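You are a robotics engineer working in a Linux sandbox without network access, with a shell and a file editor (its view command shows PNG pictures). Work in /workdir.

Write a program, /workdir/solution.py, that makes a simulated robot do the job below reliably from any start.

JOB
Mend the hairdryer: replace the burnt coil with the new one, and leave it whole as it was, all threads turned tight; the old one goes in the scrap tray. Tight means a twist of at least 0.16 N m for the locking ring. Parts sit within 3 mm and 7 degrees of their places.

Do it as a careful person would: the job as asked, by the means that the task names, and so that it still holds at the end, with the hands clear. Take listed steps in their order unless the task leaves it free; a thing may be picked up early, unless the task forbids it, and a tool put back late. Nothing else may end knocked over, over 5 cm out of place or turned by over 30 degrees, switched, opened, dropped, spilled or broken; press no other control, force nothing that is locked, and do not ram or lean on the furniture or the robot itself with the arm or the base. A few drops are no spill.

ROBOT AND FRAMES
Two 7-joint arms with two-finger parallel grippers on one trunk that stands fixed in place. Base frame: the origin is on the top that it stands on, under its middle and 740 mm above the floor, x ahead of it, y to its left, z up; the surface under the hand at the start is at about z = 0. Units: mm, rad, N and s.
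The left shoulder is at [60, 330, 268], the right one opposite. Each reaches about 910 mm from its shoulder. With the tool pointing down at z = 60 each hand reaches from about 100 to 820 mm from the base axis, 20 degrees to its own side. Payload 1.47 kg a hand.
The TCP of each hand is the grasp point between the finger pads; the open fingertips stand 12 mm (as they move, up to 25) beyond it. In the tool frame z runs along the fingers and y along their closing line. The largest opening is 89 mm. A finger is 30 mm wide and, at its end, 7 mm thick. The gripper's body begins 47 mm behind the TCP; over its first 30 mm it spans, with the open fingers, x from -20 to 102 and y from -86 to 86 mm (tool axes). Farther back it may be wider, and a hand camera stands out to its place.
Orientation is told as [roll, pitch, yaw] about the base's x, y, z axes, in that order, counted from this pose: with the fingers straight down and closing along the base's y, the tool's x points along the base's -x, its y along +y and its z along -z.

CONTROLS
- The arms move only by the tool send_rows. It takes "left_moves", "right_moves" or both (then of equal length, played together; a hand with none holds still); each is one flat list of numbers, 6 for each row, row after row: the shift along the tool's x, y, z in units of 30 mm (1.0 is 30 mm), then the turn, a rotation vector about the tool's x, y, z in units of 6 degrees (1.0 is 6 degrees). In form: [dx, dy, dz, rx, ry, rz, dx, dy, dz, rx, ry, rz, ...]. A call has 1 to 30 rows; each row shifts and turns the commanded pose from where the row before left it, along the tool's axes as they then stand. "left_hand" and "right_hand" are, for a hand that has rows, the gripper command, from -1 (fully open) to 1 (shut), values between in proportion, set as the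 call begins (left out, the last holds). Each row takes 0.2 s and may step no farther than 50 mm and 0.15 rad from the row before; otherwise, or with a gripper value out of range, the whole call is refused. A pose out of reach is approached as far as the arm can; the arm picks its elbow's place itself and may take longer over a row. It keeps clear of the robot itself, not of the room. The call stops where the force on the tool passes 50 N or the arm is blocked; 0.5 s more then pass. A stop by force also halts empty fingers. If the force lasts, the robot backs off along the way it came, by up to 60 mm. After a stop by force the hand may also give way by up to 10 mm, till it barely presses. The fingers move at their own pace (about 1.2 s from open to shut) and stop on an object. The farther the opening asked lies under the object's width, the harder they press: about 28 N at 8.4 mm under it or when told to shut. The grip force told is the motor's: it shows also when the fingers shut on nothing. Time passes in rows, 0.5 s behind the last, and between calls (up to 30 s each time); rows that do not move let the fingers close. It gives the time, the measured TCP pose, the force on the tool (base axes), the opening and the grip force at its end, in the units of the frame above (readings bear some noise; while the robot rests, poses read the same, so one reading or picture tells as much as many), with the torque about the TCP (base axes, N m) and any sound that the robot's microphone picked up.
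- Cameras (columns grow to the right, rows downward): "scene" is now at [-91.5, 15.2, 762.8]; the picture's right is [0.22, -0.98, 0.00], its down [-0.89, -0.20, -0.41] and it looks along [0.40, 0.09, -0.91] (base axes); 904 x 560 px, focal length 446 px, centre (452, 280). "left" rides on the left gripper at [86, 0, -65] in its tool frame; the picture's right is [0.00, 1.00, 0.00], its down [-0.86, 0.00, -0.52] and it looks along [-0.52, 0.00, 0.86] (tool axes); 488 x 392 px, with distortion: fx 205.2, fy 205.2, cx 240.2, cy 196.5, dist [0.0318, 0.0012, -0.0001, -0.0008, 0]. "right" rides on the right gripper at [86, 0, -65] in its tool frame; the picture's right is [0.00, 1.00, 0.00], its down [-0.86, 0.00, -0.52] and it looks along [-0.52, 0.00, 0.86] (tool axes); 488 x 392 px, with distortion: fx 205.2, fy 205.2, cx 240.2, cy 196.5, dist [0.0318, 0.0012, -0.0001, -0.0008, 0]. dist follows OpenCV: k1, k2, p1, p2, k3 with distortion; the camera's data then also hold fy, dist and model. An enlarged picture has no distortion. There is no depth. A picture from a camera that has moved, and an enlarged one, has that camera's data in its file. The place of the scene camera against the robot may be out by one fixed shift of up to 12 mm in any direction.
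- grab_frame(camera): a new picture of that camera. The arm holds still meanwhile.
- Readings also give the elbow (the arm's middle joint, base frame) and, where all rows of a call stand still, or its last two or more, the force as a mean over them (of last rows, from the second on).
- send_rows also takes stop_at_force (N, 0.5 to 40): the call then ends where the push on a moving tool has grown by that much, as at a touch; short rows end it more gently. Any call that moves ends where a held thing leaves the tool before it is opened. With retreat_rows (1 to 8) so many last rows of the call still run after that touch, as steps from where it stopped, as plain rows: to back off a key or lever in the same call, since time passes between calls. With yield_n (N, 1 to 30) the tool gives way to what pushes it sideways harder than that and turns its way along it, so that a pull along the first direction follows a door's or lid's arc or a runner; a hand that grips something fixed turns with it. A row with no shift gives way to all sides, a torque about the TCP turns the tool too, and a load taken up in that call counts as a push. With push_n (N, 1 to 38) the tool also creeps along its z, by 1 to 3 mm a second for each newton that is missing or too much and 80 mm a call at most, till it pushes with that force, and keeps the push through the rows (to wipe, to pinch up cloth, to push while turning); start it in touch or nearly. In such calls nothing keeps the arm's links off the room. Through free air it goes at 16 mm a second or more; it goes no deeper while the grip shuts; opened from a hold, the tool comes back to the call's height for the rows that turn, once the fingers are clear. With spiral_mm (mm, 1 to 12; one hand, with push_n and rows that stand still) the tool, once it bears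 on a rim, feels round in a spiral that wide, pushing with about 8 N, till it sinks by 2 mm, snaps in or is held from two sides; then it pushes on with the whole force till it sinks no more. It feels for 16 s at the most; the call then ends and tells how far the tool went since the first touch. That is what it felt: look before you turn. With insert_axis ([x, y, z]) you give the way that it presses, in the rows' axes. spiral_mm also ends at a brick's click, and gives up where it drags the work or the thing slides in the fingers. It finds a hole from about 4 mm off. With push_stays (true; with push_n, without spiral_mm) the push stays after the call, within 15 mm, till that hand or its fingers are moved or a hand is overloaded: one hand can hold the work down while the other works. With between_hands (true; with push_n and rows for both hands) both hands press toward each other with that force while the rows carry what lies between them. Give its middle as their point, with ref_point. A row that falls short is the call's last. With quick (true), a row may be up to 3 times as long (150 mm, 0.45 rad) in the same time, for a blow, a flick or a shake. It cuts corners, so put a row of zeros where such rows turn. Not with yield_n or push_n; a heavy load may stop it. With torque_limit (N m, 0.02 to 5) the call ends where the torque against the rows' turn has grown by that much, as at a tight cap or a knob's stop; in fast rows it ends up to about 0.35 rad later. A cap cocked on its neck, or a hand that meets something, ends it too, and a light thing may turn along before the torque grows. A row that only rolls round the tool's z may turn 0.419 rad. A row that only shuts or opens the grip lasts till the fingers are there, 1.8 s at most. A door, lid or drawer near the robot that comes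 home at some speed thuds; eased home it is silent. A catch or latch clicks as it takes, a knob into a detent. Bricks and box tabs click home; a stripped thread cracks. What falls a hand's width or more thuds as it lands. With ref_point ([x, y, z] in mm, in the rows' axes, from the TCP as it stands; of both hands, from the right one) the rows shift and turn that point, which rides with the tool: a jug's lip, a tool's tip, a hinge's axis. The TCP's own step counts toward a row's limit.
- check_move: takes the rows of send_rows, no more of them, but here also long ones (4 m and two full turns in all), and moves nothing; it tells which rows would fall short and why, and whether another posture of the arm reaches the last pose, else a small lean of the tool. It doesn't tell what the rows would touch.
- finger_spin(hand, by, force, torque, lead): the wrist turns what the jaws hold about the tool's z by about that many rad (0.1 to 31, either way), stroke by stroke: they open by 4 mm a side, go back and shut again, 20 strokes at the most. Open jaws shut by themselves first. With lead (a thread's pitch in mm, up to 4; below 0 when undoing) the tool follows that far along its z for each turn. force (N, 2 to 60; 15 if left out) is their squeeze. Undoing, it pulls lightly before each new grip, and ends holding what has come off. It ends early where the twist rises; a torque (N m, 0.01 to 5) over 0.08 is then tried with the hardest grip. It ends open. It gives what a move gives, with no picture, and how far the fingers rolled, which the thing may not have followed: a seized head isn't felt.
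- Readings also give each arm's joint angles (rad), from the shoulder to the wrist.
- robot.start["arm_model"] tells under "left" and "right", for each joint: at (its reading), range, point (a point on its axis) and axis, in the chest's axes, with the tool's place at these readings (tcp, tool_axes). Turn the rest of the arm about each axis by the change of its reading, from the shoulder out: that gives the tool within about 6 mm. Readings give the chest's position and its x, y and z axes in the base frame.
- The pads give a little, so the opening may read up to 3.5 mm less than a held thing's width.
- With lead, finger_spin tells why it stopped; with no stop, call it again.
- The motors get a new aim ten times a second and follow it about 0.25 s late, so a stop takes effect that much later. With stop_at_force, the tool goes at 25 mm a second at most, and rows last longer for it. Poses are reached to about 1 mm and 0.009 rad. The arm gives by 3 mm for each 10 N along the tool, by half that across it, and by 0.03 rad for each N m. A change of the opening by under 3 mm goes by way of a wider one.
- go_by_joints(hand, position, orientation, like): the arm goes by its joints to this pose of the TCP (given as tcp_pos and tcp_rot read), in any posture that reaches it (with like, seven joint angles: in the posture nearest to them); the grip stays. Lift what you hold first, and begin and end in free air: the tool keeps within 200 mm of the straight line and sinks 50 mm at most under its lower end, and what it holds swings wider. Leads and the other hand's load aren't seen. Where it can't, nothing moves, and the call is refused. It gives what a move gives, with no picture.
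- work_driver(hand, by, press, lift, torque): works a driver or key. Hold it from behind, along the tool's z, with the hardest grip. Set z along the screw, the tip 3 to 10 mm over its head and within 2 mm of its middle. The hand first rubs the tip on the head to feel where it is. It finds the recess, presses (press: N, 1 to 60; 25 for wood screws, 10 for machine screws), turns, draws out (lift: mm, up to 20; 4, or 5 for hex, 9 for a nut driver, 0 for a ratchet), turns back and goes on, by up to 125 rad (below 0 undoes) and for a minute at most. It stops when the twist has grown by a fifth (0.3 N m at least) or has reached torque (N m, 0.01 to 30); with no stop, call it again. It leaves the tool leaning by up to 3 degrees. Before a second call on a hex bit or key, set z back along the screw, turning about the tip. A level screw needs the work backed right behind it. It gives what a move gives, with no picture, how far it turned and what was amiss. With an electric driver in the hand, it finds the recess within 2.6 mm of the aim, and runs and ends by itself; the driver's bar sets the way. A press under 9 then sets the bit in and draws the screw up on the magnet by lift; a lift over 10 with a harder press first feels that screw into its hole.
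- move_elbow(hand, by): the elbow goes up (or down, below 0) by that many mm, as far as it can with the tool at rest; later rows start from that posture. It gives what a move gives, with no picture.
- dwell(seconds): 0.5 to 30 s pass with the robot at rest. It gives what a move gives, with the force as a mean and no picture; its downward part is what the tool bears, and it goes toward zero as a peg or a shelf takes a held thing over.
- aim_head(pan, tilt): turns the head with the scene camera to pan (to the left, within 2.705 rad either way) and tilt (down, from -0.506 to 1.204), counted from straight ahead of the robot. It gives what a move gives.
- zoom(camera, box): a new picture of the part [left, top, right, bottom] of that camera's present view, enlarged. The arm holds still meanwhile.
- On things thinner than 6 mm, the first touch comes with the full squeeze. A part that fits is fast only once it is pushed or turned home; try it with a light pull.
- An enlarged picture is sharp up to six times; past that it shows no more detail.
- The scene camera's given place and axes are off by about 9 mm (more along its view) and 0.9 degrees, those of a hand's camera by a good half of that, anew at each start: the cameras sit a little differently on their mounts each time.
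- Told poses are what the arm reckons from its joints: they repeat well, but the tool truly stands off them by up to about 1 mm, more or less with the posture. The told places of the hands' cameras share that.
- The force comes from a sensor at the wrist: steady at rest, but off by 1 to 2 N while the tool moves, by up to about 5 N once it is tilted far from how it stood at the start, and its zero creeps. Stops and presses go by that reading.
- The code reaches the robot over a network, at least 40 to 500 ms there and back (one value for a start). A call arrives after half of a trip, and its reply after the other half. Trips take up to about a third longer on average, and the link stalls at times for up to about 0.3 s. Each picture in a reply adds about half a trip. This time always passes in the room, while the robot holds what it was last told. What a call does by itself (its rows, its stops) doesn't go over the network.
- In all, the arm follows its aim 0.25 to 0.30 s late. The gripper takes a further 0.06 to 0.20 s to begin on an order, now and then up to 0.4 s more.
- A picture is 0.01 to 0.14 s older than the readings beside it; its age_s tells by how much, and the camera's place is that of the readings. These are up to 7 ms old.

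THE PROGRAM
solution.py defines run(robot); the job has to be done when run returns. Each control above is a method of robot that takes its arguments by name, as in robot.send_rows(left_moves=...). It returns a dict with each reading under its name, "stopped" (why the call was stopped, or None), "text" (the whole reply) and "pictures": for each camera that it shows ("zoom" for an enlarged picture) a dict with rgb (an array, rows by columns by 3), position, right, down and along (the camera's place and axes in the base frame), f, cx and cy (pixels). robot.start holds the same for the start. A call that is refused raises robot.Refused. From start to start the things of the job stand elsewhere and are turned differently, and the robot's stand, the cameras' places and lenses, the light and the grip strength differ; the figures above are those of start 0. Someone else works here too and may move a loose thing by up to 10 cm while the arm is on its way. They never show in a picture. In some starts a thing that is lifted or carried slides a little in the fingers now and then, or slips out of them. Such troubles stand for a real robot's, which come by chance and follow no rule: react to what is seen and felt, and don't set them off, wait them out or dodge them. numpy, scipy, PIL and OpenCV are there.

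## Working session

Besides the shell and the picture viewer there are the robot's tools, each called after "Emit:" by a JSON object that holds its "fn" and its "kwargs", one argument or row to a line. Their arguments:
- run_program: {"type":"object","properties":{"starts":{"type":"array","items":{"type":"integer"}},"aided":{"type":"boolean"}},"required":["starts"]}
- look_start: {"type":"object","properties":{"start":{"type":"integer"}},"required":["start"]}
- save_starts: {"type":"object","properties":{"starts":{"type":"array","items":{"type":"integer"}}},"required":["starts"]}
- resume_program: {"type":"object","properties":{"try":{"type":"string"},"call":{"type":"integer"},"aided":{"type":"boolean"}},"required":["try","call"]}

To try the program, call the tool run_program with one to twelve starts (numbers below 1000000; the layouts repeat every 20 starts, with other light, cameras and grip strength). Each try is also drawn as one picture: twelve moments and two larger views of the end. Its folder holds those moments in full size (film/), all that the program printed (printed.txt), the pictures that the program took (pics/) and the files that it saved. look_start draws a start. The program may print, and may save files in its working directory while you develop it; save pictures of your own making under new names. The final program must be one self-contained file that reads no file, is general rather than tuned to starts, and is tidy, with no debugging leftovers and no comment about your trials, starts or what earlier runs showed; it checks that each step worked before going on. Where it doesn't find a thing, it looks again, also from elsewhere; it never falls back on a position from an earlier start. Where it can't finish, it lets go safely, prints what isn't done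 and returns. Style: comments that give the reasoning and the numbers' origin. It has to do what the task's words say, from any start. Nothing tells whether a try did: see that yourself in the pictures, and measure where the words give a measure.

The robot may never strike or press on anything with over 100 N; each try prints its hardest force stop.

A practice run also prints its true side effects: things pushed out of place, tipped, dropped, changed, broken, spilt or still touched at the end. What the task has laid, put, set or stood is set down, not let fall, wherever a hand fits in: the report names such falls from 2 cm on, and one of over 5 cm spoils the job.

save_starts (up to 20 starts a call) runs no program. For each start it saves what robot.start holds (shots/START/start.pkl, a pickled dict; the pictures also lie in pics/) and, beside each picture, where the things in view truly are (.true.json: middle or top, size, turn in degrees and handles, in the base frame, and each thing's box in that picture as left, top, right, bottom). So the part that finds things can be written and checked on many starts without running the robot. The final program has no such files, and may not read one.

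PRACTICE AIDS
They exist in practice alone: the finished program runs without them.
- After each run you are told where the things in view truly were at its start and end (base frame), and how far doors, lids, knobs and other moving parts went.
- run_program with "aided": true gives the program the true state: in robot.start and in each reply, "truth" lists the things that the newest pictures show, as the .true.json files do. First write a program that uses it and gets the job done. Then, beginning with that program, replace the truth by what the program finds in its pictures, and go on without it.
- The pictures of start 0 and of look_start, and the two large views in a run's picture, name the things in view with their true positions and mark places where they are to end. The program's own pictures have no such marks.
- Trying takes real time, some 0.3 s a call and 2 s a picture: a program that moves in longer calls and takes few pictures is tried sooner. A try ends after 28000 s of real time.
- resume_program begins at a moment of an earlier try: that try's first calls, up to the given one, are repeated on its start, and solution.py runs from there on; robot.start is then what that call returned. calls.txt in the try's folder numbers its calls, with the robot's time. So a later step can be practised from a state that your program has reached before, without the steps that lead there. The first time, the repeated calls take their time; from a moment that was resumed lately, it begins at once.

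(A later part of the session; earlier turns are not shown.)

Emit:
{"fn": "run_program", "kwargs": {
  "starts": [221,224,229,230,233,235,236,240],
  "aided": true
}}

```text
start 221: the program ran to its end; ended at 546 s after 429 calls; force stops 0; side effects: none; picture: runs/063_start221/film.png
truly, at the start (base frame, mm): coil middle [91.0, 150.0, 27.0], turned -108.0 degrees; rear shell middle [350.0, 173.0, 114.0], turned -135.0 degrees; locking ring middle [350.0, 173.0, 74.0], turned -135.0 degrees; scrap top [235.0, -58.0, 4.0], turned -25.0 degrees; leaflet middle [562.0, -34.0, 133.0], turned -135.0 degrees; jam pot middle [385.0, 477.0, 18.0], turned -149.0 degrees; scrap tray middle [235.0, -58.0, 15.0], turned -25.0 degrees
truly, at the end (base frame, mm): coil middle [91.0, 150.0, 27.0], turned -108.0 degrees; heat shield middle [349.0, 172.0, 77.0], turned -135.0 degrees; fan motor middle [349.0, 173.0, 123.0], turned -135.0 degrees; fan wheel middle [350.0, 173.0, 138.0], turned -133.0 degrees; rear shell middle [421.0, 267.0, 39.0], turned -31.0 degrees; locking ring middle [348.0, 304.0, 9.0], turned -80.0 degrees; scrap top [235.0, -58.0, 4.0], turned -25.0 degrees; leaflet middle [562.0, -34.0, 133.0], turned -135.0 degrees; scrap tray middle [235.0, -58.0, 15.0], turned -25.0 degrees; jam pot middle [385.0, 477.0, 18.0], turned -149.0 degrees
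line 783, in find
    raise Trouble(f"the {parts[-1].name} is not to be seen anywhere")
<run_path>.Trouble: the rear shell is not to be seen anywhere

start 224: the program ran to its end; ended at 636 s after 378 calls; force stops 0; side effects: none; picture: runs/063_start224/film.png
truly, at the start (base frame, mm): coil middle [247.0, 193.0, 27.0], turned 3.0 degrees; rear shell middle [350.0, 173.0, 114.0], turned -135.0 degrees; locking ring middle [350.0, 173.0, 74.0], turned -135.0 degrees; scrap top [153.0, -96.0, 4.0], turned -144.0 degrees; leaflet middle [529.0, 16.0, 133.0], turned -150.0 degrees; jam pot middle [385.0, 477.0, 18.0], turned -149.0 degrees; scrap tray middle [153.0, -96.0, 15.0], turned -144.0 degrees
truly, at the end (base frame, mm): coil middle [247.0, 193.0, 27.0], turned 3.0 degrees; rear shell middle [350.0, 173.0, 114.0], turned -109.0 degrees; locking ring middle [350.0, 173.0, 74.0], turned -99.0 degrees; scrap top [153.0, -96.0, 4.0], turned -144.0 degrees; jam pot middle [385.0, 477.0, 18.0], turned -149.0 degrees

start 229: the program ran to its end; ended at 700 s after 453 calls; force stops 1, the hardest at 50 N; side effects: none; picture: runs/063_start229/film.png
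truly, at the start (base frame, mm): coil middle [375.0, -10.0, 27.0], turned 11.0 degrees; rear shell middle [350.0, 173.0, 114.0], turned -135.0 degrees; locking ring middle [350.0, 173.0, 74.0], turned -135.0 degrees; scrap top [131.0, -145.0, 4.0], turned -135.0 degrees; leaflet middle [510.0, -178.0, 133.0], turned -135.0 degrees; jam pot middle [385.0, 477.0, 18.0], turned -149.0 degrees; scrap tray middle [131.0, -145.0, 15.0], turned -135.0 degrees
truly, at the end (base frame, mm): coil middle [375.0, -10.0, 27.0], turned 11.0 degrees; rear shell middle [350.0, 173.0, 114.0], turned 51.0 degrees; locking ring middle [350.0, 173.0, 74.0], turned -153.0 degrees; scrap top [131.0, -145.0, 4.0], turned -135.0 degrees; jam pot middle [385.0, 477.0, 18.0], turned -149.0 degrees

start 230: the program ran to its end; ended at 519 s after 350 calls; force stops 0; side effects: none; picture: runs/063_start230/film.png
truly, at the start (base frame, mm): coil middle [183.0, 216.0, 27.0], turned 111.0 degrees; rear shell middle [279.0, 173.0, 114.0], turned -135.0 degrees; locking ring middle [279.0, 173.0, 74.0], turned -135.0 degrees; scrap top [60.0, -145.0, 4.0], turned -135.0 degrees; leaflet middle [507.0, 84.0, 133.0], turned -124.0 degrees; jam pot middle [315.0, 477.0, 18.0], turned -149.0 degrees
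truly, at the end (base frame, mm): coil middle [183.0, 216.0, 27.0], turned 111.0 degrees; heat shield middle [279.0, 173.0, 77.0], turned -135.0 degrees; fan motor middle [279.0, 173.0, 123.0], turned -135.0 degrees; fan wheel middle [279.0, 173.0, 138.0], turned -135.0 degrees; rear shell middle [337.0, 271.0, 45.0], turned 135.0 degrees; locking ring middle [335.0, 274.0, 9.0], turned 164.0 degrees; scrap top [60.0, -145.0, 4.0], turned -135.0 degrees; leaflet middle [507.0, 84.0, 133.0], turned -124.0 degrees; jam pot middle [315.0, 477.0, 18.0], turned -149.0 degrees
line 783, in find
    raise Trouble(f"the {parts[-1].name} is not to be seen anywhere")
<run_path>.Trouble: the rear shell is not to be seen anywhere

start 233: the program ran to its end; ended at 627 s after 460 calls; force stops 0; side effects: none; picture: runs/063_start233/film.png
truly, at the start (base frame, mm): coil middle [152.0, 260.0, 27.0], turned -101.0 degrees; rear shell middle [279.0, 173.0, 114.0], turned -135.0 degrees; locking ring middle [279.0, 173.0, 74.0], turned -135.0 degrees; scrap top [60.0, -145.0, 4.0], turned -135.0 degrees; leaflet middle [541.0, 58.0, 133.0], turned -131.0 degrees; jam pot middle [315.0, 477.0, 18.0], turned -148.0 degrees
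truly, at the end (base frame, mm): coil middle [152.0, 260.0, 27.0], turned -101.0 degrees; heat shield middle [279.0, 173.0, 77.0], turned -135.0 degrees; fan motor middle [278.0, 172.0, 123.0], turned -136.0 degrees; fan wheel middle [279.0, 172.0, 138.0], turned -135.0 degrees; rear shell middle [345.0, 211.0, 46.0], turned 104.0 degrees; locking ring middle [337.0, 199.0, 17.0], turned 67.0 degrees; scrap top [60.0, -145.0, 4.0], turned -135.0 degrees; leaflet middle [541.0, 58.0, 133.0], turned -131.0 degrees; jam pot middle [315.0, 477.0, 18.0], turned -148.0 degrees
line 783, in find
    raise Trouble(f"the {parts[-1].name} is not to be seen anywhere")
<run_path>.Trouble: the rear shell is not to be seen anywhere

start 235: the program ran to its end; ended at 518 s after 416 calls; force stops 0; side effects: none; picture: runs/063_start235/film.png
truly, at the start (base frame, mm): coil middle [212.0, 197.0, 27.0], turned 174.0 degrees; rear shell middle [279.0, 102.0, 114.0], turned -135.0 degrees; locking ring middle [279.0, 102.0, 74.0], turned -135.0 degrees; scrap top [101.0, -111.0, 4.0], turned 135.0 degrees; leaflet middle [512.0, -43.0, 133.0], turned -118.0 degrees; jam pot middle [315.0, 407.0, 18.0], turned -149.0 degrees; scrap tray middle [101.0, -111.0, 15.0], turned 135.0 degrees
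truly, at the end (base frame, mm): coil middle [212.0, 197.0, 27.0], turned 174.0 degrees; heat shield middle [279.0, 102.0, 77.0], turned -135.0 degrees; fan motor middle [279.0, 102.0, 123.0], turned -135.0 degrees; fan wheel middle [279.0, 102.0, 138.0], turned -135.0 degrees; rear shell middle [363.0, 202.0, 41.0], turned 88.0 degrees; locking ring middle [345.0, 208.0, 9.0], turned 14.0 degrees; scrap top [101.0, -111.0, 4.0], turned 135.0 degrees; leaflet middle [512.0, -43.0, 133.0], turned -118.0 degrees; jam pot middle [315.0, 407.0, 18.0], turned -149.0 degrees; scrap tray middle [101.0, -111.0, 15.0], turned 135.0 degrees
line 783, in find
    raise Trouble(f"the {parts[-1].name} is not to be seen anywhere")
<run_path>.Trouble: the rear shell is not to be seen anywhere

start 236: the program ran to its end; ended at 531 s after 270 calls; force stops 0; side effects: hk shell is still touched; picture: runs/063_start236/film.png
truly, at the start (base frame, mm): coil middle [230.0, 141.0, 27.0], turned -175.0 degrees; rear shell middle [421.0, 244.0, 114.0], turned -135.0 degrees; locking ring middle [421.0, 244.0, 74.0], turned -135.0 degrees; scrap top [202.0, -74.0, 4.0], turned -135.0 degrees; jam pot middle [456.0, 548.0, 18.0], turned -149.0 degrees; leaflet middle [528.0, -5.0, 133.0], turned -136.0 degrees; scrap tray middle [202.0, -74.0, 15.0], turned -135.0 degrees
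truly, at the end (base frame, mm): coil middle [230.0, 141.0, 27.0], turned -175.0 degrees; heat shield middle [421.0, 244.0, 77.0], turned -135.0 degrees; fan motor middle [421.0, 244.0, 123.0], turned -133.0 degrees; fan wheel middle [421.0, 244.0, 138.0], turned 141.0 degrees; rear shell middle [320.0, -140.0, 46.0], turned 45.0 degrees; locking ring middle [437.0, 362.0, 9.0], turned -63.0 degrees; scrap tray middle [202.0, -74.0, 15.0], turned -135.0 degrees; leaflet middle [548.0, -9.0, 133.0], turned -132.0 degrees
e 1318, in put
    raise Trouble(f"there is no place in reach for the {part.name}")
<run_path>.Trouble: there is no place in reach for the rear shell

start 240: the program ran to its end; ended at 496 s after 405 calls; force stops 0; side effects: none; picture: runs/063_start240/film.png
truly, at the start (base frame, mm): coil middle [162.0, 265.0, 27.0], turned -152.0 degrees; rear shell middle [315.0, 279.0, 114.0], turned -135.0 degrees; locking ring middle [315.0, 279.0, 74.0], turned -135.0 degrees; scrap top [150.0, 32.0, 4.0], turned 53.0 degrees; leaflet middle [438.0, -40.0, 133.0], turned -127.0 degrees; jam pot middle [350.0, 583.0, 18.0], turned -149.0 degrees; scrap tray middle [150.0, 32.0, 15.0], turned 53.0 degrees
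truly, at the end (base frame, mm): coil middle [162.0, 265.0, 27.0], turned -152.0 degrees; heat shield middle [315.0, 279.0, 77.0], turned -135.0 degrees; fan motor middle [315.0, 279.0, 123.0], turned -135.0 degrees; fan wheel middle [314.0, 280.0, 138.0], turned -121.0 degrees; rear shell middle [488.0, 421.0, 26.0], turned 98.0 degrees; locking ring middle [378.0, 345.0, 9.0], turned -69.0 degrees; scrap top [150.0, 32.0, 4.0], turned 53.0 degrees; leaflet middle [438.0, -40.0, 133.0], turned -127.0 degrees
line 783, in find
    raise Trouble(f"the {parts[-1].name} is not to be seen anywhere")
<run_path>.Trouble: the rear shell is not to be seen anywhere
```

```bash
cd /workdir; grep "^TEST\|^PRINT" runs/063_*/log.txt | grep -v "TEST   gap\|TEST . \(fit\|open\)" | sed 's/runs.063_start//; s/.log.txt//; s/ wheel.*//' | cut -c1-170 | head -120
```

```text
221:TEST drop rear shell at [369. 194. 267.] wide 3
221:PRINT Once more: the rear shell slipped from the fingers.
221:TEST   fell  shell[500, 320, 28]t87 g ring[477, 309, 30]t90 
221:TEST   found [('rear shell', [497.0, 321.0, 0.0], True)]  shell[500, 320, 28]t87 g ring[477, 309, 30]t90 
221:TEST   -> 324 s  shell[500, 320, 28]t87 g ring[477, 309, 30]t90 
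221:TEST drop rear shell at [418. 272.  70.] wide 3
221:TEST   -> 190 s  shell[421, 267, 39]t180 g ring[348, 304, 9]t180 
224:TEST drop rear shell at [388. 218. 257.] wide 3
224:PRINT Once more: the rear shell slipped from the fingers.
224:TEST   fell  shell[466, 274, 28]t95 g ring[452, 247, 30]t92 
224:TEST   found [('rear shell', [461.0, 272.0, 0.0], True)]  shell[466, 274, 28]t95 g ring[452, 247, 30]t92 
224:TEST   -> 170 s  shell[466, 274, 28]t95 g ring[452, 247, 30]t92 
224:TEST drop rear shell at [410. 273.  79.] wide 3
224:TEST   -> 92 s  shell[349, 173, 114]t0 g ring[350, 173, 83]t0 
224:TEST drop rear shell at [393. 225. 247.] wide 3
224:PRINT Once more: the rear shell slipped from the fingers.
224:TEST   fell  shell[453, 285, 28]t95 g ring[432, 263, 30]t90 
224:TEST   found [('rear shell', [446.0, 284.0, 0.0], True)]  shell[453, 285, 28]t95 g ring[432, 263, 30]t90 
224:TEST   -> 68 s  shell[453, 285, 28]t95 g ring[432, 263, 30]t90 
224:TEST drop rear shell at [415. 277.  93.] wide 3
224:TEST   -> 125 s  shell[350, 174, 114]t0 g ring[350, 173, 83]t0 
224:PRINT The locking ring took a twist of 0.42 N m.
224:TEST done  shell[350, 173, 114]t0 g ring[350, 173, 74]t0
229:TEST drop rear shell at [391. 227. 247.] wide 3
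229:PRINT Once more: the rear shell slipped from the fingers.
229:TEST   fell  shell[451, 279, 28]t95 g ring[426, 258, 30]t90 
229:TEST   found [('rear shell', [443.0, 276.0, 0.0], True)]  shell[451, 279, 28]t95 g ring[426, 258, 30]t90 
229:TEST   -> 203 s  shell[451, 279, 28]t95 g ring[426, 258, 30]t90 
229:TEST drop rear shell at [403. 242. 107.] wide 3
229:PRINT Once more: the rear shell slipped from the fingers.
229:TEST   fell  shell[400, 251, 39]t0 g ring[400, 251, 9]t0 
229:TEST   found [('rear shell', [400.0, 251.0, 0.0], False)]  shell[400, 251, 39]t0 g ring[400, 251, 9]t0 
229:TEST   -> 98 s  shell[350, 173, 114]t0 g ring[350, 173, 83]t0 
229:TEST drop rear shell at [382. 212. 257.] wide 3
229:PRINT Once more: the rear shell slipped from the fingers.
229:TEST   fell  shell[396, 266, 28]t94 g ring[371, 239, 30]t90 
229:TEST   found [('rear shell', [385.0, 260.0, 0.0], True)]  shell[396, 266, 28]t94 g ring[371, 239, 30]t90 
229:TEST   -> 62 s  shell[396, 266, 28]t94 g ring[371, 239, 30]t90 
229:TEST drop rear shell at [397. 269. 127.] wide 3
229:PRINT Once more: the rear shell slipped from the fingers.
229:TEST   fell  shell[462, 245, 28]t94 g ring[451, 210, 30]t90 
229:TEST   found [('rear shell', [455.0, 237.0, 0.0], True)]  shell[462, 245, 28]t94 g ring[451, 210, 30]t90 
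229:TEST   -> 151 s  shell[350, 173, 114]t0 g ring[350, 173, 83]t0 
229:PRINT The locking ring took a twist of 0.85 N m.
229:TEST done  shell[350, 173, 114]t0 g ring[350, 173, 74]t0
230:TEST drop rear shell at [314. 232. 247.] wide 3
230:PRINT Once more: the rear shell slipped from the fingers.
230:TEST   fell  shell[400, 288, 28]t94 g ring[363, 278, 30]t90 
230:TEST   found [('rear shell', [386.0, 285.0, 0.0], True)]  shell[400, 288, 28]t94 g ring[363, 278, 30]t90 
230:TEST   -> 224 s  shell[400, 288, 28]t94 g ring[363, 278, 30]t90 
230:TEST   -> 259 s  shell[337, 271, 45]t8 g ring[335, 274, 9]t0 
233:TEST drop rear shell at [289. 187. 267.] wide 3
233:PRINT Once more: the rear shell slipped from the fingers.
233:TEST   fell  shell[379, 267, 28]t87 g ring[356, 259, 30]t90 
233:TEST   found [('rear shell', [382.0, 272.0, 0.0], True)]  shell[379, 267, 28]t87 g ring[356, 259, 30]t90 
233:TEST   -> 374 s  shell[379, 267, 28]t87 g ring[356, 259, 30]t90 
233:TEST drop rear shell at [371. 210. 227.] wide 3
233:PRINT Once more: the rear shell slipped from the fingers.
233:TEST   fell  shell[345, 211, 46]t151 g ring[337, 199, 17]t164 
233:TEST   -> 220 s  shell[345, 211, 46]t151 g ring[337, 199, 17]t164 
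235:TEST drop rear shell at [303. 128. 267.] wide 3
235:PRINT Once more: the rear shell slipped from the fingers.
235:TEST   fell  shell[377, 216, 40]t118 g ring[367, 201, 9]t180 
235:TEST   found [('rear shell', [384.0, 208.0, 0.0], True)]  shell[377, 216, 40]t118 g ring[367, 201, 9]t180 
235:TEST   -> 204 s  shell[377, 216, 40]t118 g ring[367, 201, 9]t180 
235:PRINT Once more: the jaws did not get hold of the rear shell.
235:TEST   fell  shell[376, 217, 40]t119 g ring[367, 201, 9]t180 
235:TEST   found [('rear shell', [383.0, 210.0, 0.0], True)]  shell[376, 217, 40]t119 g ring[367, 201, 9]t180 
235:PRINT Once more: the jaws did not get hold of the rear shell.
235:TEST   fell  shell[350, 226, 41]t90 g ring[342, 213, 9]t180 
235:TEST   found [('rear shell', [348.0, 215.0, 0.0], True)]  shell[350, 226, 41]t90 g ring[342, 213, 9]t180 
235:PRINT Once more: the jaws did not get hold of the rear shell.
235:TEST   fell  shell[363, 202, 41]t96 g ring[345, 208, 9]t180 
235:TEST   -> 283 s  shell[363, 202, 41]t96 g ring[345, 208, 9]t180 
236:TEST drop rear shell at [436. 269. 267.] wide 3
236:PRINT Once more: the rear shell slipped from the fingers.
236:TEST   fell  shell[547, 428, 28]t87 g ring[526, 402, 30]t90 
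236:TEST   found [('rear shell', [540.0, 424.0, 0.0], True)]  shell[547, 428, 28]t87 g ring[526, 402, 30]t90 
236:TEST   -> 253 s  shell[547, 428, 28]t87 g ring[526, 402, 30]t90 
236:TEST drop rear shell at [490. 343.  88.] wide 3
236:TEST   -> 241 s  shell[319, -140, 46]t144 g ring[437, 362, 9]t180 
240:TEST drop rear shell at [332. 277. 267.] wide 3
240:PRINT Once more: the rear shell slipped from the fingers.
240:TEST   fell  shell[514, 259, 28]t87 g ring[480, 263, 30]t90 
240:TEST   found [('rear shell', [505.0, 261.0, 0.0], True)]  shell[514, 259, 28]t87 g ring[480, 263, 30]t90 
240:TEST   -> 208 s  shell[514, 259, 28]t87 g ring[480, 263, 30]t90 
240:TEST drop rear shell at [416. 362. 107.] wide 3
240:PRINT Once more: the rear shell slipped from the fingers.
240:TEST   fell  shell[488, 421, 26]t91 g ring[378, 345, 9]t180 
240:TEST   -> 256 s  shell[488, 421, 26]t91 g ring[378, 345, 9]t180 
```

```bash
cd /workdir; grep -v "check \| zoom " runs/063_start230/log.txt | grep -v "truth \(coil\|heat\|fan\|scrap\)" | sed -n '/TEST 1 fit/,$p' | head -64 | cut -c1-190; echo; grep -v "check \| zoom \|^        truth" runs/063_start229/log.txt | grep -B9 -A4 "limit at 50" | cut -c1-215
```

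```text
TEST 1 fit 212.62342998181822
[144] hover/go/send_rows n=1  t=265.8 [386.1 284.4 217.9] [  0.1   0.1 172.4] F [0.3, -0.3, -0.3] T [0.04, 0.04, 0.0] gap 39.1 0.0  
        truth rear shell [400.0, 288.0, 28.0] [54.0, 54.0, 78.0] yaw -48.0 tilt 94 [-5.0, 60.0]
        truth locking ring [363.0, 278.0, 30.0] [62.0, 62.0, 17.0] yaw -74.0 tilt 90 [-12.0, 73.0]
       match GRILLE 0.18 [350.95 204.63  78.  ] 0
        truth rear shell [400.0, 288.0, 28.0] [54.0, 54.0, 78.0] yaw -48.0 tilt 94 [-5.0, 60.0]
        truth locking ring [363.0, 278.0, 30.0] [62.0, 62.0, 17.0] yaw -74.0 tilt 90 [-12.0, 73.0]
       match SHELL_SIDE 0.91 [386.52 285.16  19.5 ] 195
        truth rear shell [400.0, 288.0, 28.0] [54.0, 54.0, 78.0] yaw -48.0 tilt 94 [-5.0, 60.0]
        truth locking ring [363.0, 278.0, 30.0] [62.0, 62.0, 17.0] yaw -74.0 tilt 90 [-12.0, 73.0]
       match GRILLE 0.13 [403.11 321.88  78.  ] 0
[149] approach/go/send_rows n=12  t=272.0 [435.8 298.7  87.6] [  -0.2  -35.  -165. ] F [-0.4, -0.4, 0.0] T [0.05, -0.08, -0.01] gap 39.1 0.1  
[151] line_up_toppled/set_gap/send_rows n=1 {'left_hand': -0.48} t=273.9 [435.8 298.9  87.5] [  -0.2  -34.9 -165. ] F [-0.2, -0.6, -0.1] T [0.08, -0.04, -0.03] gap 65.9 0.1  
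[152] fit/take/send_rows n=1  t=274.9 [431.2 297.8  81.1] [  -0.2  -34.9 -165. ] F [-0.3, -0.6, -0.1] T [0.09, -0.05, -0.03] gap 65.9 0.1  
[153] fit/take/send_rows n=13 {'stop_at_force': 5} t=278.4 [396.8 287.7  29.7] [  -0.2  -34.9 -165. ] F [-0.6, -0.5, -0.1] T [0.06, -0.09, -0.01] gap 65.9 0.1  
[154] take/set_gap/send_rows n=1 {'left_hand': 0.12} t=280.0 [397.  287.8  30. ] [  -0.2  -34.9 -165. ] F [-0.2, -0.6, 0.4] T [0.08, -0.06, -0.03] gap 49.2 24.6  
[156] fit/take/send_rows n=15 {'stop_at_force': 12} t=284.2 [397.3 288.  103.8] [  -0.2  -34.9 -165. ] F [-0.5, -0.7, -0.8] T [0.08, -0.06, -0.03] gap 48.5 23.2  
[158] approach/go/send_rows n=30  t=292.2 [332.3 282.  107.4] [  0.1  45.2 122.5] F [0.6, 0.0, 0.3] T [0.06, 0.09, -0.06] gap 48.5 23.6  
[159] approach/go/send_rows n=2  t=293.4 [330.  282.2 106.5] [  0.4  48.1 120.2] F [0.5, -0.1, 0.2] T [0.06, 0.07, -0.04] gap 48.5 23.3  
[161] put/lower/send_rows n=20 {'stop_at_force': 4} t=299.0 [330.5 282.   47.7] [ -0.3  48.2 119.7] F [0.6, 0.1, 1.5] T [0.02, 0.05, -0.05] gap 48.5 23.1 STOP stopped in row 20 (left hand): 
[162] put/set_gap/send_rows n=1 {'left_hand': -0.66} t=300.7 [330.4 282.   47.7] [ -0.3  48.2 119.7] F [0.4, 0.0, 0.7] T [0.05, 0.08, -0.06] gap 73.5 0.1  
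[163] fit/put/send_rows n=7  t=302.9 [330.1 281.3 124. ] [ -0.1  -0.1 120.1] F [0.2, -0.5, -0.4] T [0.06, 0.02, 0.01] gap 73.5 0.0  
[165] hover/go/send_rows n=6  t=305.3 [330.4 282.2 217.5] [  0.1   0.  129.9] F [0.3, -0.3, -0.2] T [0.05, 0.03, 0.01] gap 73.5 0.0  
        truth rear shell [337.0, 271.0, 45.0] [54.0, 54.0, 78.0] yaw 135.0 tilt 8 [2.0, 88.0]
        truth locking ring [335.0, 274.0, 9.0] [62.0, 62.0, 17.0] yaw 164.0 tilt 0 [0.0, 17.0]
       match GRILLE 0.40 [338.62 267.61  78.  ] 0
[168] hover/go/send_rows n=7  t=308.3 [338.7 267.8 168.3] [  0.   -0.2 167.5] F [0.4, -0.3, -0.2] T [0.05, 0.05, 0.02] gap 73.5 0.0  
        truth rear shell [337.0, 271.0, 45.0] [54.0, 54.0, 78.0] yaw 135.0 tilt 8 [2.0, 88.0]
        truth locking ring [335.0, 274.0, 9.0] [62.0, 62.0, 17.0] yaw 164.0 tilt 0 [0.0, 17.0]
       match GRILLE 0.38 [335.08 268.09  78.  ] 0
[171] hover/go/send_rows n=5  t=310.9 [330.  281.3 279.4] [ -0.1   0.  169.7] F [0.2, -0.5, -0.1] T [0.08, 0.03, 0.01] gap 73.5 0.1  
        truth rear shell [337.0, 271.0, 45.0] [54.0, 54.0, 78.0] yaw 135.0 tilt 8 [2.0, 88.0]
        truth locking ring [335.0, 274.0, 9.0] [62.0, 62.0, 17.0] yaw 164.0 tilt 0 [0.0, 17.0]
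       match SHELL_SIDE 0.50 [353.69 160.43  19.5 ] 144
[174] travel/go/send_rows n=11  t=315.7 [370.2 400.2 350. ] [   0.2   -0.2 -134.7] F [0.2, -0.5, -0.2] T [0.08, 0.02, 0.01] gap 73.5 0.0  
[175] find/places/head_looks n=0 {'pan': 0.22, 'tilt': 1.15} t=317.0 [370.1 399.9 350. ] [   0.2   -0.2 -134.8] F [0.1, -0.6, -0.1] T [0.09, -0.01, 0.0] gap 73.5 0.2  
[176] grab_frame places/head_looks/picture {'camera': 'scene'}
        truth rear shell [337.0, 271.0, 45.0] [54.0, 54.0, 78.0] yaw 135.0 tilt 8 [2.0, 88.0]
        truth locking ring [335.0, 274.0, 9.0] [62.0, 62.0, 17.0] yaw 164.0 tilt 0 [0.0, 17.0]
        truth rear shell [337.0, 271.0, 45.0] [54.0, 54.0, 78.0] yaw 135.0 tilt 8 [2.0, 88.0]
        truth locking ring [335.0, 274.0, 9.0] [62.0, 62.0, 17.0] yaw 164.0 tilt 0 [0.0, 17.0]
       match GRILLE 0.19 [64.48 12.38 78.  ] 0
       match SHELL_SIDE 0.73 [108.49  -2.86  19.5 ] 174
        truth rear shell [337.0, 271.0, 45.0] [54.0, 54.0, 78.0] yaw 135.0 tilt 8 [2.0, 88.0]
        truth locking ring [335.0, 274.0, 9.0] [62.0, 62.0, 17.0] yaw 164.0 tilt 0 [0.0, 17.0]
       match GRILLE 0.20 [319.44 189.15  78.  ] 0
       match SHELL_SIDE 0.73 [431.69 153.59  19.5 ] 168
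        truth rear shell [337.0, 271.0, 45.0] [54.0, 54.0, 78.0] yaw 135.0 tilt 8 [2.0, 88.0]
        truth locking ring [335.0, 274.0, 9.0] [62.0, 62.0, 17.0] yaw 164.0 tilt 0 [0.0, 17.0]
       match GRILLE 0.17 [417.72  88.15  78.  ] 0
       match SHELL_SIDE 0.73 [434.85 157.16  19.5 ] 165
        truth rear shell [337.0, 271.0, 45.0] [54.0, 54.0, 78.0] yaw 135.0 tilt 8 [2.0, 88.0]
        truth locking ring [335.0, 274.0, 9.0] [62.0, 62.0, 17.0] yaw 164.0 tilt 0 [0.0, 17.0]
       match GRILLE 0.17 [-12.88 269.38  78.  ] 0
       match SHELL_SIDE 0.78 [114.03 317.92  19.5 ] 315
        truth rear shell [337.0, 271.0, 45.0] [54.0, 54.0, 78.0] yaw 135.0 tilt 8 [2.0, 88.0]
        truth locking ring [335.0, 274.0, 9.0] [62.0, 62.0, 17.0] yaw 164.0 tilt 0 [0.0, 17.0]
       match GRILLE 0.65 [344.27 265.74  78.  ] 0
       match SHELL_SIDE 0.50 [254.86 237.6   19.5 ] 303
        truth rear shell [337.0, 271.0, 45.0] [54.0, 54.0, 78.0] yaw 135.0 tilt 8 [2.0, 88.0]
        truth locking ring [335.0, 274.0, 9.0] [62.0, 62.0, 17.0] yaw 164.0 tilt 0 [0.0, 17.0]
       match GRILLE 0.18 [620.79 236.    78.  ] 0
       match SHELL_SIDE 0.75 [521.01 279.8   19.5 ] 168
        truth rear shell [337.0, 271.0, 45.0] [54.0, 54.0, 78.0] yaw 135.0 tilt 8 [2.0, 88.0]

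[77] close/set_gap/send_rows n=1 {'left_hand': -0.26} t=158.1 [356.5 176.2  87.8] [   0.5  -52.1 -159.3] F [-0.3, -0.3, 0.8] T [0.03, -0.11, -0.01] gap 61.2 16.6  
[78] turn_out/swing/send_rows n=13  t=161.3 [348.1 179.8  88.8] [ -0.3 -52.2 -68.4] F [3.4, -3.9, -0.7] T [-0.1, -0.08, 0.03] gap 61.2 16.6  
[79] turn_out/is_free/send_rows n=1  t=162.3 [347.4 181.   90.3] [ -0.4 -52.1 -68.4] F [2.5, -1.4, -0.8] T [-0.02, -0.06, 0.06] gap 61.2 16.0  
[80] turn_out/is_free/send_rows n=1 {'stop_at_force': 15} t=163.1 [347.6 180.7  88.8] [ -0.2 -52.  -68.7] F [2.1, 0.9, 0.3] T [0.0, -0.08, 0.06] gap 61.2 16.1  
[81] open_and_swing/set_gap/send_rows n=1 {'left_hand': -0.66} t=164.3 [346.5 180.4  87.8] [ -0.2 -52.  -68.7] F [-0.3, -0.8, -0.5] T [-0.01, -0.06, 0.07] gap 73.6 0.0  
[82] open_and_swing/swing/send_rows n=13  t=167.5 [356.7 176.3  88.3] [   0.2  -52.  -159. ] F [-0.2, -0.3, 0.8] T [0.04, -0.11, -0.02] gap 73.6 0.0  
[83] close/set_gap/send_rows n=1 {'left_hand': -0.26} t=169.4 [356.7 176.3  88.2] [   0.2  -52.  -159. ] F [-0.3, 0.0, 1.0] T [0.02, -0.13, 0.0] gap 61.2 16.0  
[84] turn_out/swing/send_rows n=13  t=172.6 [348.1 179.7  89.1] [ -0.4 -52.  -68.2] F [3.7, -3.8, -0.2] T [-0.07, -0.1, 0.07] gap 61.2 16.8  
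[85] turn_out/is_free/send_rows n=1  t=173.4 [346.5 181.1  90.6] [ -0.7 -51.7 -68.2] F [-0.4, -0.7, -0.7] T [-0.03, -0.07, 0.06] gap 61.2 16.7  
[86] turn_out/is_free/send_rows n=1 {'stop_at_force': 15} t=174.3 [348.  179.5  90.2] [ -0.4 -52.1 -68.3] F [-0.4, -0.4, -0.5] T [-0.03, -0.06, 0.06] gap 60.4 15.5 STOP stopped in row 1 (left hand): the force on the
[87] open_and_swing/set_gap/send_rows n=1 {'left_hand': -0.66} t=175.3 [348.  180.3  90.2] [ -0.3 -52.1 -68.3] F [-0.3, -0.4, -0.2] T [-0.02, -0.04, 0.05] gap 74.0 0.0  
[88] open_and_swing/swing/send_rows n=13  t=178.6 [356.1 176.6  89.4] [   0.2  -51.8 -158.9] F [-0.1, -0.1, 0.7] T [0.02, -0.1, -0.01] gap 74.0 0.0  
[89] close/set_gap/send_rows n=1 {'left_hand': -0.26} t=180.5 [356.1 176.3  89.4] [   0.2  -51.8 -158.9] F [-0.3, -0.5, 0.9] T [0.04, -0.12, -0.02] gap 60.4 16.5  
[90] turn_out/swing/send_rows n=13  t=183.7 [348.3 179.7  89.7] [  0.3 -52.1 -69.1] F [1.9, -4.0, 1.5] T [-0.03, -0.12, 0.07] gap 60.4 16.1  
```

```bash
cd /workdir && wc -l src/main.py && ls dev runs | head -150 && sed -n 1,330p src/main.py
```

```text
1438 src/main.py
dev:
after.sh
build.sh
c1.py
c2.py
c3.py
cl.sh
coilF.npy
coils.pkl
collect.py
d1.py
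d2.py
d3.py
ds.py
e1.py
e10.py
e11.py
e12.py
e13.py
e14.py
e15.py
e2.py
e3.py
e4.py
e5.py
e6.py
e7.py
e8.py
e9.py
ed.py
lg.py
lib.py
m.py
main_v22.py
main_v27.py
main_v32.py
main_v38.py
main_v39.py
main_v46.py
main_v48.py
main_v51.py
main_v56.py
main_v62.py
mk.sh
mk14.py
mock.py
mont.py
r1.py
r2.py
r3.py
reach.py
st.py
t1.py
t10.py
t11.py
t12.py
t13.py
t14.py
t14_91.py
t15.py
t2.py
t3.py
t4.py
t5.py
t6.py
t7.py
t8.py
t9.py
tl.sh
try.py
util.py
v.py
wrap.py

runs:
002_start0
003_start1
004_start1
005_start1
006_start1
007_start1
008_start1
009_start1
010_start1
011_start1
012_start1
013_start1
014_start17
015_start17
016_start1
017_start1
018_start0
018_start12
018_start13
018_start15
018_start17
018_start19
018_start2
018_start9
019_start1
019_start15
019_start2
019_start9
020_start1
020_start15
020_start2
020_start9
021_start0
021_start1
021_start2
021_start3
021_start4
021_start5
021_start6
021_start7
022_start0
022_start10
022_start11
022_start12
022_start13
022_start14
022_start15
022_start2
022_start4
022_start5
022_start8
022_start9
023_start1
023_start10
023_start13
023_start14
023_start16
023_start17
023_start18
023_start19
024_start0
024_start1
024_start2
024_start3
025_start1
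026_start0
026_start1
026_start12
026_start13
026_start14
026_start17
026_start20
026_start21
026_start23
026_start31
"""Replace the burnt coil of a hairdryer and close it again.

The dryer stands nose down in a fixture. From the top: the rear shell, held by a locking ring; under
it the fan, motor and heat shield, which lift out as one stack; under those the coil. The left arm
does all the work, and the right one stands aside. Units: mm, degrees, N, N m; base frame.
"""
from collections import defaultdict, namedtuple
from functools import lru_cache, partial
from itertools import product

import cv2
import numpy as np
from scipy.ndimage import maximum_filter1d
from scipy.optimize import least_squares
from scipy.spatial.transform import Rotation


class Trouble(Exception):
    """The job cannot go on."""


class Mishap(Trouble):
    """A part is not where it should be; taking it up again may put that right."""


def rotation(rotvec):
    return Rotation.from_rotvec(rotvec).as_matrix()


def heading(degrees):
    return np.array([np.cos(np.radians(degrees)), np.sin(np.radians(degrees))])


def bearing(vector):
    return np.degrees(np.arctan2(vector[1], vector[0]))


def wrap(degrees):
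    return (degrees + 180) % 360 - 180


def apart(a, b):
    """Distance between two points as seen from above."""
    return np.hypot(a[0] - b[0], a[1] - b[1])


# ---------------------------------------------------------------------------------------- seeing

class View:
    """A picture with its camera. `mount` is the camera's true shift and turn against the told one."""

    def __init__(self, picture, mount):
        told = np.column_stack([picture[key] for key in ("right", "down", "along")])
        self.picture = picture
        self.origin = picture["position"] + told @ mount[:3]
        self.axes = told @ rotation(mount[3:])
        self.rgb = picture["rgb"].astype(np.float32)
        self.size = np.array(self.rgb.shape[1::-1])
        self.focal = np.array([picture["f"], picture.get("fy", picture["f"])])
        self.centre = np.array([picture["cx"], picture["cy"]]) - 0.5
        self.dist = picture.get("dist", np.zeros(5))

    def local(self, points):
        return (np.asarray(points) - self.origin) @ self.axes

    def pixel(self, points):
        local = self.local(points)
        depth = np.maximum(local[..., 2], 1e-3)
        x, y = local[..., 0] / depth, local[..., 1] / depth
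        k1, k2, p1, p2 = self.dist[:4]
        rr = np.minimum(x * x + y * y, 9)  # far outside the picture the lens model means nothing
        gain = 1 + k1 * rr + k2 * rr * rr
        bent = np.stack([x * gain + 2 * p1 * x * y + p2 * (rr + 2 * x * x),
                         y * gain + p1 * (rr + 2 * y * y) + 2 * p2 * x * y], axis=-1)
        return self.centre + self.focal * bent

    def at_height(self, point, z):
        """Where the line of sight through `point` passes the height z."""
        ray = np.asarray(point) - self.origin
        return self.origin + ray * (z - self.origin[2]) / ray[2]

    def plan(self, centre, reach, step):
        """The level plane through `centre` drawn to scale: colours, places, and what is in view."""
        ticks = np.arange(-round(reach / step), round(reach / step) + 1) * step
        x, y = np.meshgrid(centre[0] + ticks, centre[1] + ticks)
        points = np.dstack([x, y, np.full_like(x, centre[2])])
        pixels = self.pixel(points).astype(np.float32)
        seen = ((pixels >= 0) & (pixels <= self.size - 1)).all(axis=-1)
        rgb = cv2.remap(self.rgb, pixels, None, cv2.INTER_LINEAR, borderMode=cv2.BORDER_REPLICATE)
        return rgb, points, seen


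# A pattern is a flat face drawn to scale: shade(x, y) is 1 where it is light, 0 where it is dark and
# nan where it does not matter. Matching is by normalised correlation, so exposure and tint drop out.
Pattern = namedtuple("Pattern", "shade radius step channel angles sure")
# What has no telling face is matched as a solid of revolution, its foot tilted up by `tilt`. Its sections
# are (start, end, radius, shade), counted toward the foot from the point that is to be found.
Solid = namedtuple("Solid", "sections tilt channel sure")
Hit = namedtuple("Hit", "score point angle")


def grille_shade(x, y):
    """The rear shell's top: light bars every 4 mm from r = 3.7, and a rim from r = 22 to 25."""
    r = np.hypot(x, y)
    return np.where(r < 24.7, (r > 22) | (r > 2) & (np.abs((r - 1.7) % 4 - 2) < 0.9), np.nan)


def star_shade(x, y):
    """A coil's top: three crossed mica plates, 1.8 mm thick."""
    off = np.min([np.abs(x * s - y * c) for c, s in map(heading, (0, 60, 120))], axis=0)
    return np.where((np.hypot(x, y) < 15) & (off < 2.6), off < 0.9, np.nan)


def hub_shade(x, y):
    """The fan's top: hub and rim. The blades between them may stand any way."""
    r = np.hypot(x, y)
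    light = (r > 2.2) & (r < 6) | (r > 17.7) & (r < 19)
    return np.where((r < 7.5) | (r > 16) & (r < 20), light, np.nan)


def disc_shade(x, y):
    """The motor without the fan: a steel face, 24 mm across, lighter than what is round it."""
    r = np.hypot(x, y)
    return np.select([r < 8.5, r < 11.5, r < 12.3, r < 15], [np.nan, 1, np.nan, 0], np.nan)


def mouth_shade(x, y):
    """The heat shield without the motor: a light rim round a dark bore."""
    r = np.hypot(x, y)
    return np.select([r < 10, r < 17.2, r < 20.5, r < 24], [np.nan, 0, 1, 0.5], np.nan)


def leaflet_shade(x, y):
    """The leaflet's front edge, 420 mm long, with the card at x > 0 and bare table before it."""
    card = (x > 0) & (np.abs(y) < 210)
    return np.where((x > -40) & (x < np.where(np.abs(y) < 200, 25, 0)) & (np.abs(y) < 240)
                    | (x >= 0) & (x < 15) & (np.abs(y) > 225) & (np.abs(y) < 260), card, np.nan)


def solid_shade(solid, eye, x, y):
    """A solid as a camera at `eye` sees it, foot toward +x, with 7 mm of table round it.
    Each line of sight is followed till it meets one of the sections."""
    c, s = heading(solid.tilt)
    drawn = np.full_like(x, np.nan)
    for height in np.arange(-45, 33, 2):
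        ahead, aside = x + (eye[0] - x) * height / eye[2], y + (eye[1] - y) * height / eye[2]
        along, off_axis = c * ahead + s * height, np.hypot(aside, c * height - s * ahead)
        for start, end, radius, shade in solid.sections:
            miss = np.maximum(np.maximum(start - along, along - end), off_axis - radius)
            drawn[(miss < 7) & np.isnan(drawn)] = 0
            drawn[miss < 0] = shade
    return drawn


def lightness(rgb):
    return np.log(rgb[..., 1] + 20)


def steeliness(rgb):
    """Light and warm grey against the surroundings, clipped so that a faint edge counts like a glaring one."""
    grey = np.log(rgb[..., :2].min(axis=-1) + 20)
    light = grey + 1.5 * (grey - np.log(rgb[..., 2] + 20))
    return np.clip(light - cv2.GaussianBlur(light, (0, 0), 7), -0.15, 0.15)


def sootiness(rgb):
    """Lightness of black things: what shines through their gaps counts no more than their lit edges."""
    return np.log(np.minimum(rgb[..., 1], 40) + 10)


def blackness(rgb):
    return -np.log(np.clip(rgb.max(axis=-1), 30, 80))


def yellowness(rgb):
    """High for mica and copper, but not for the red tray."""
    return np.clip(np.log((rgb[..., 1] + 10) / (rgb[..., 2] + 10)), -0.05, 0.25)


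def orangeness(rgb):
    return (rgb[..., 0] - rgb[..., 2]) / 100


def redness(rgb):
    return np.log((rgb[..., 0] + 10) / (rgb[..., 1] + 10))


def warmth(rgb):
    """Red against blue, counted from the table's, which is the coolest large surface in view."""
    ratio = np.log((rgb[..., 0] + 10) / (rgb[..., 2] + 10))
    return ratio - np.percentile(ratio, 25)


def creaminess(rgb):
    return np.clip(warmth(rgb), 0, 0.3)


def greyness(rgb):
    """Above the bluish table for steel and black alike, whatever the light on them, and below it for orange."""
    warm = warmth(rgb)
    return 2 * (np.clip(warm, 0.03, 0.15) - np.clip(warm - 0.45, 0, 0.24))


def whiteness(rgb):
    """Like greyness, but of the other sign where the grey is darker than the table."""
    light = lightness(rgb)
    return greyness(rgb) * np.clip(8 * (light - np.median(light) + 0.15), -1, 1)


# A match is sure midway between the score of a thing that is there and that of a chance likeness.
SURE = 0.38  # for a finely drawn face these are 0.5 or more, and under 0.25
SURE_STAR = 0.47  # the plates of a coil on its side look a little like its star
SURE_ROUND = 0.6  # any dark spot looks half like a bore, and any light one half like a disc
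SURE_OUTLINE = 0.73  # an outline says less than a face: a fingertip of the hand scores up to 0.7
SURE_GREY = 0.79  # and many things are grey
GRILLE = Pattern(grille_shade, 25, 0.4, lightness, (0,), SURE)
STAR = Pattern(star_shade, 15, 0.4, lightness, range(0, 60, 4), SURE_STAR)
BURNT_STAR = STAR._replace(channel=sootiness)
HUB = Pattern(hub_shade, 20, 0.4, orangeness, (0,), SURE)
DISC = Pattern(disc_shade, 15, 0.4, steeliness, (0,), SURE_ROUND)
MOUTH = Pattern(mouth_shade, 24, 0.5, lightness, (0,), SURE_ROUND)
LEAFLET = Pattern(leaflet_shade, 265, 5, creaminess, range(-36, 37, 3), SURE)
# The motor is found at its flange. It lies on that and on its body's edge, or with the fan on, on the fan's.
BODY_FLANGE_SPIGOT = (-24, -2, 12, 1), (-2, 2, 20.5, 1), (2, 6, 16.5, 1)
MOTOR_SIDE = Solid(((-40, -24, 2, 1), *BODY_FLANGE_SPIGOT), 23, greyness, SURE_GREY)
BLOWER_SIDE = Solid(((-39, -24, 19, -1), *BODY_FLANGE_SPIGOT), 3, greyness, SURE_GREY)
FAN_SIDE = Solid(((-7.5, 7.5, 19, 1),), 0, redness, SURE_OUTLINE)
SHIELD_SIDE = Solid(((-27.5, 27.5, 20.5, 1),), 0, creaminess, SURE_OUTLINE)
COIL_SIDE = Solid(((-27, 23, 16.5, 1), (23, 27, 20.5, 1)), 0, yellowness, SURE_OUTLINE)  # body, disc
BURNT_SIDE = COIL_SIDE._replace(channel=blackness)
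SHELL_SIDE = Solid(((-39, 21, 25, 1), (21, 39, 31, -1)), 5, whiteness, SURE_GREY)  # body, ring


@lru_cache(maxsize=200)
def stencil(shade, radius, step, angle):
    """A pattern turned by `angle` as zero-mean weights and their mask, drawn 3 x finer for smooth edges."""
    cells = 2 * int(np.ceil(radius / step)) + 1
    ticks = (np.arange(3 * cells) - (3 * cells - 1) / 2) * step / 3
    x, y = np.meshgrid(ticks, ticks)
    c, s = heading(angle)
    drawn = shade(c * x + s * y, c * y - s * x).reshape(cells, 3, cells, 3).mean(axis=(1, 3))
    mask = np.isfinite(drawn)
    weights = np.where(mask, drawn - drawn[mask].mean(), 0)
    return (weights / np.linalg.norm(weights)).astype(np.float32), mask.astype(np.float32)


def match(view, pattern, near, reach, taken=()):
    """The best place of a level pattern within `reach` of the point `near`, at that point's height.
    Places in or close by the boxes `taken` do not count."""
    if isinstance(pattern, Solid):
        return match_solid(view, pattern, near, reach, taken)
    rgb, points, _ = view.plan(near, reach + pattern.radius + pattern.step, pattern.step)
    image = pattern.channel(rgb).astype(np.float32)
    image -= image.mean()
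    rim = int(np.ceil(pattern.radius / pattern.step))
    points = points[rim:-rim, rim:-rim]
    free = distance(points, taken) > 10
    best = Hit(-1, np.asarray(near), 0)
    for angle in pattern.angles:
        weights, mask = stencil(pattern.shade, pattern.radius, pattern.step, angle)
        fit, total, squares = (cv2.matchTemplate(a, b, cv2.TM_CCORR)
                               for a, b in ((image, weights), (image, mask), (image * image, mask)))
        # The added grain of 3 % keeps blank areas from scoring by chance.
        spread = np.maximum(squares - total ** 2 / mask.sum(), 0) + mask.sum() * 0.03 ** 2
        score = free * fit / np.sqrt(spread)
        row, col = np.unravel_index(score[1:-1, 1:-1].argmax(), np.subtract(score.shape, 2))
        peak = score[row:row + 3, col:col + 3]
        if peak[1, 1] > best.score:
            between = [np.clip(0.5 * (a - c) / min(a - 2 * b + c, -1e-6), -1, 1)
                       for a, b, c in (peak[1], peak[:, 1])]
            best = Hit(float(peak[1, 1]), points[row + 1, col + 1] + np.r_[between, 0] * pattern.step, angle)
    return best


def match_by_size(view, pattern, near, reach, span):
    """Like match, but the height is free by `span` either way and follows from the apparent size."""
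    step = 0.02 * (view.origin[2] - near[2])  # 2 % of size shifts a rim by a quarter of its width
    count = np.ceil(span / step)
    hit = max((match(view, pattern, view.at_height(near, near[2] + k * step), reach)
               for k in np.arange(-count, count + 1)), key=lambda h: h.score)
    return max((match(view, pattern, view.at_height(hit.point, hit.point[2] + k * step), 2)
                for k in np.linspace(-1, 1, 9)), key=lambda h: h.score)


def match_solid(view, solid, near, reach, taken):
    """Like match; the hit's angle is the way to the foot. How a solid looks depends on where it is,
    so it is drawn anew for the place of a first, rough hit."""
    size = max(solid.sections[-1][1], 27) + 27  # leaves room for the slant and the table round it

    def best(near, reach, step, angles):
        eyes = ((view.origin - near) @ rotation([0, 0, np.radians(angle)]) for angle in angles)
        drawings = (Pattern(partial(solid_shade, solid, eye), size, step, solid.channel, (angle,), solid.sure)
                    for eye, angle in zip(eyes, angles))
        return max((match(view, drawn, near, reach, taken) for drawn in drawings), key=lambda hit: hit.score)

    rough = best(near, reach, 3, np.arange(0, 360, 15))
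    return best(rough.point, 8, 1.5, rough.angle + np.r_[-12:13:3, 168:193:3])


class Plan:
    """A level plane drawn to scale, its colours counted from the table's."""
    STEP = 3

    def __init__(self, view, centre, reach):
        rgb, self.points, self.seen = view.plan(centre, reach, self.STEP)
        logs = np.log(cv2.GaussianBlur(rgb, (3, 3), 0) + 10)
        ratio = logs[..., 0] - logs[..., 2]
        coolest = self.seen & (ratio <= np.percentile(ratio[self.seen], 50))
        logs -= np.median(logs[coolest], axis=0)
        # Warmth: plate -0.12, table 0, white 0.22, card 0.3, and copper, gold or red over 0.5.
        self.warm = logs[..., 0] - logs[..., 2]
        self.red = logs[..., 0] - logs[..., 1]
        self.light = logs[..., 1]

    def blobs(self, mask, least_area, join=0):
        """The patches of `mask` as arrays of xy, largest first; gaps up to `join` wide are bridged."""
        mask = (mask & self.seen).astype(np.uint8)
        bridge = np.ones((join // self.STEP | 1,) * 2, np.uint8)
        count, labels = cv2.connectedComponents(cv2.morphologyEx(mask, cv2.MORPH_CLOSE, bridge))
        found = [self.points[(labels == k) & (mask > 0)][:, :2] for k in range(1, count)]
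        return sorted((xy for xy in found if len(xy) * self.STEP ** 2 >= least_area), key=len, reverse=True)

    def is_bare(self, xy, radius):
        """Whether nothing but table shows within `radius` of xy."""
        disc = np.linalg.norm(self.points[..., :2] - xy[:2], axis=-1) < radius
        table = self.seen & (np.abs(self.warm) < 0.09) & (np.abs(self.light) < 0.5)
        return disc.any() and table[disc].mean() > 0.98


def rectangle(xy):
```

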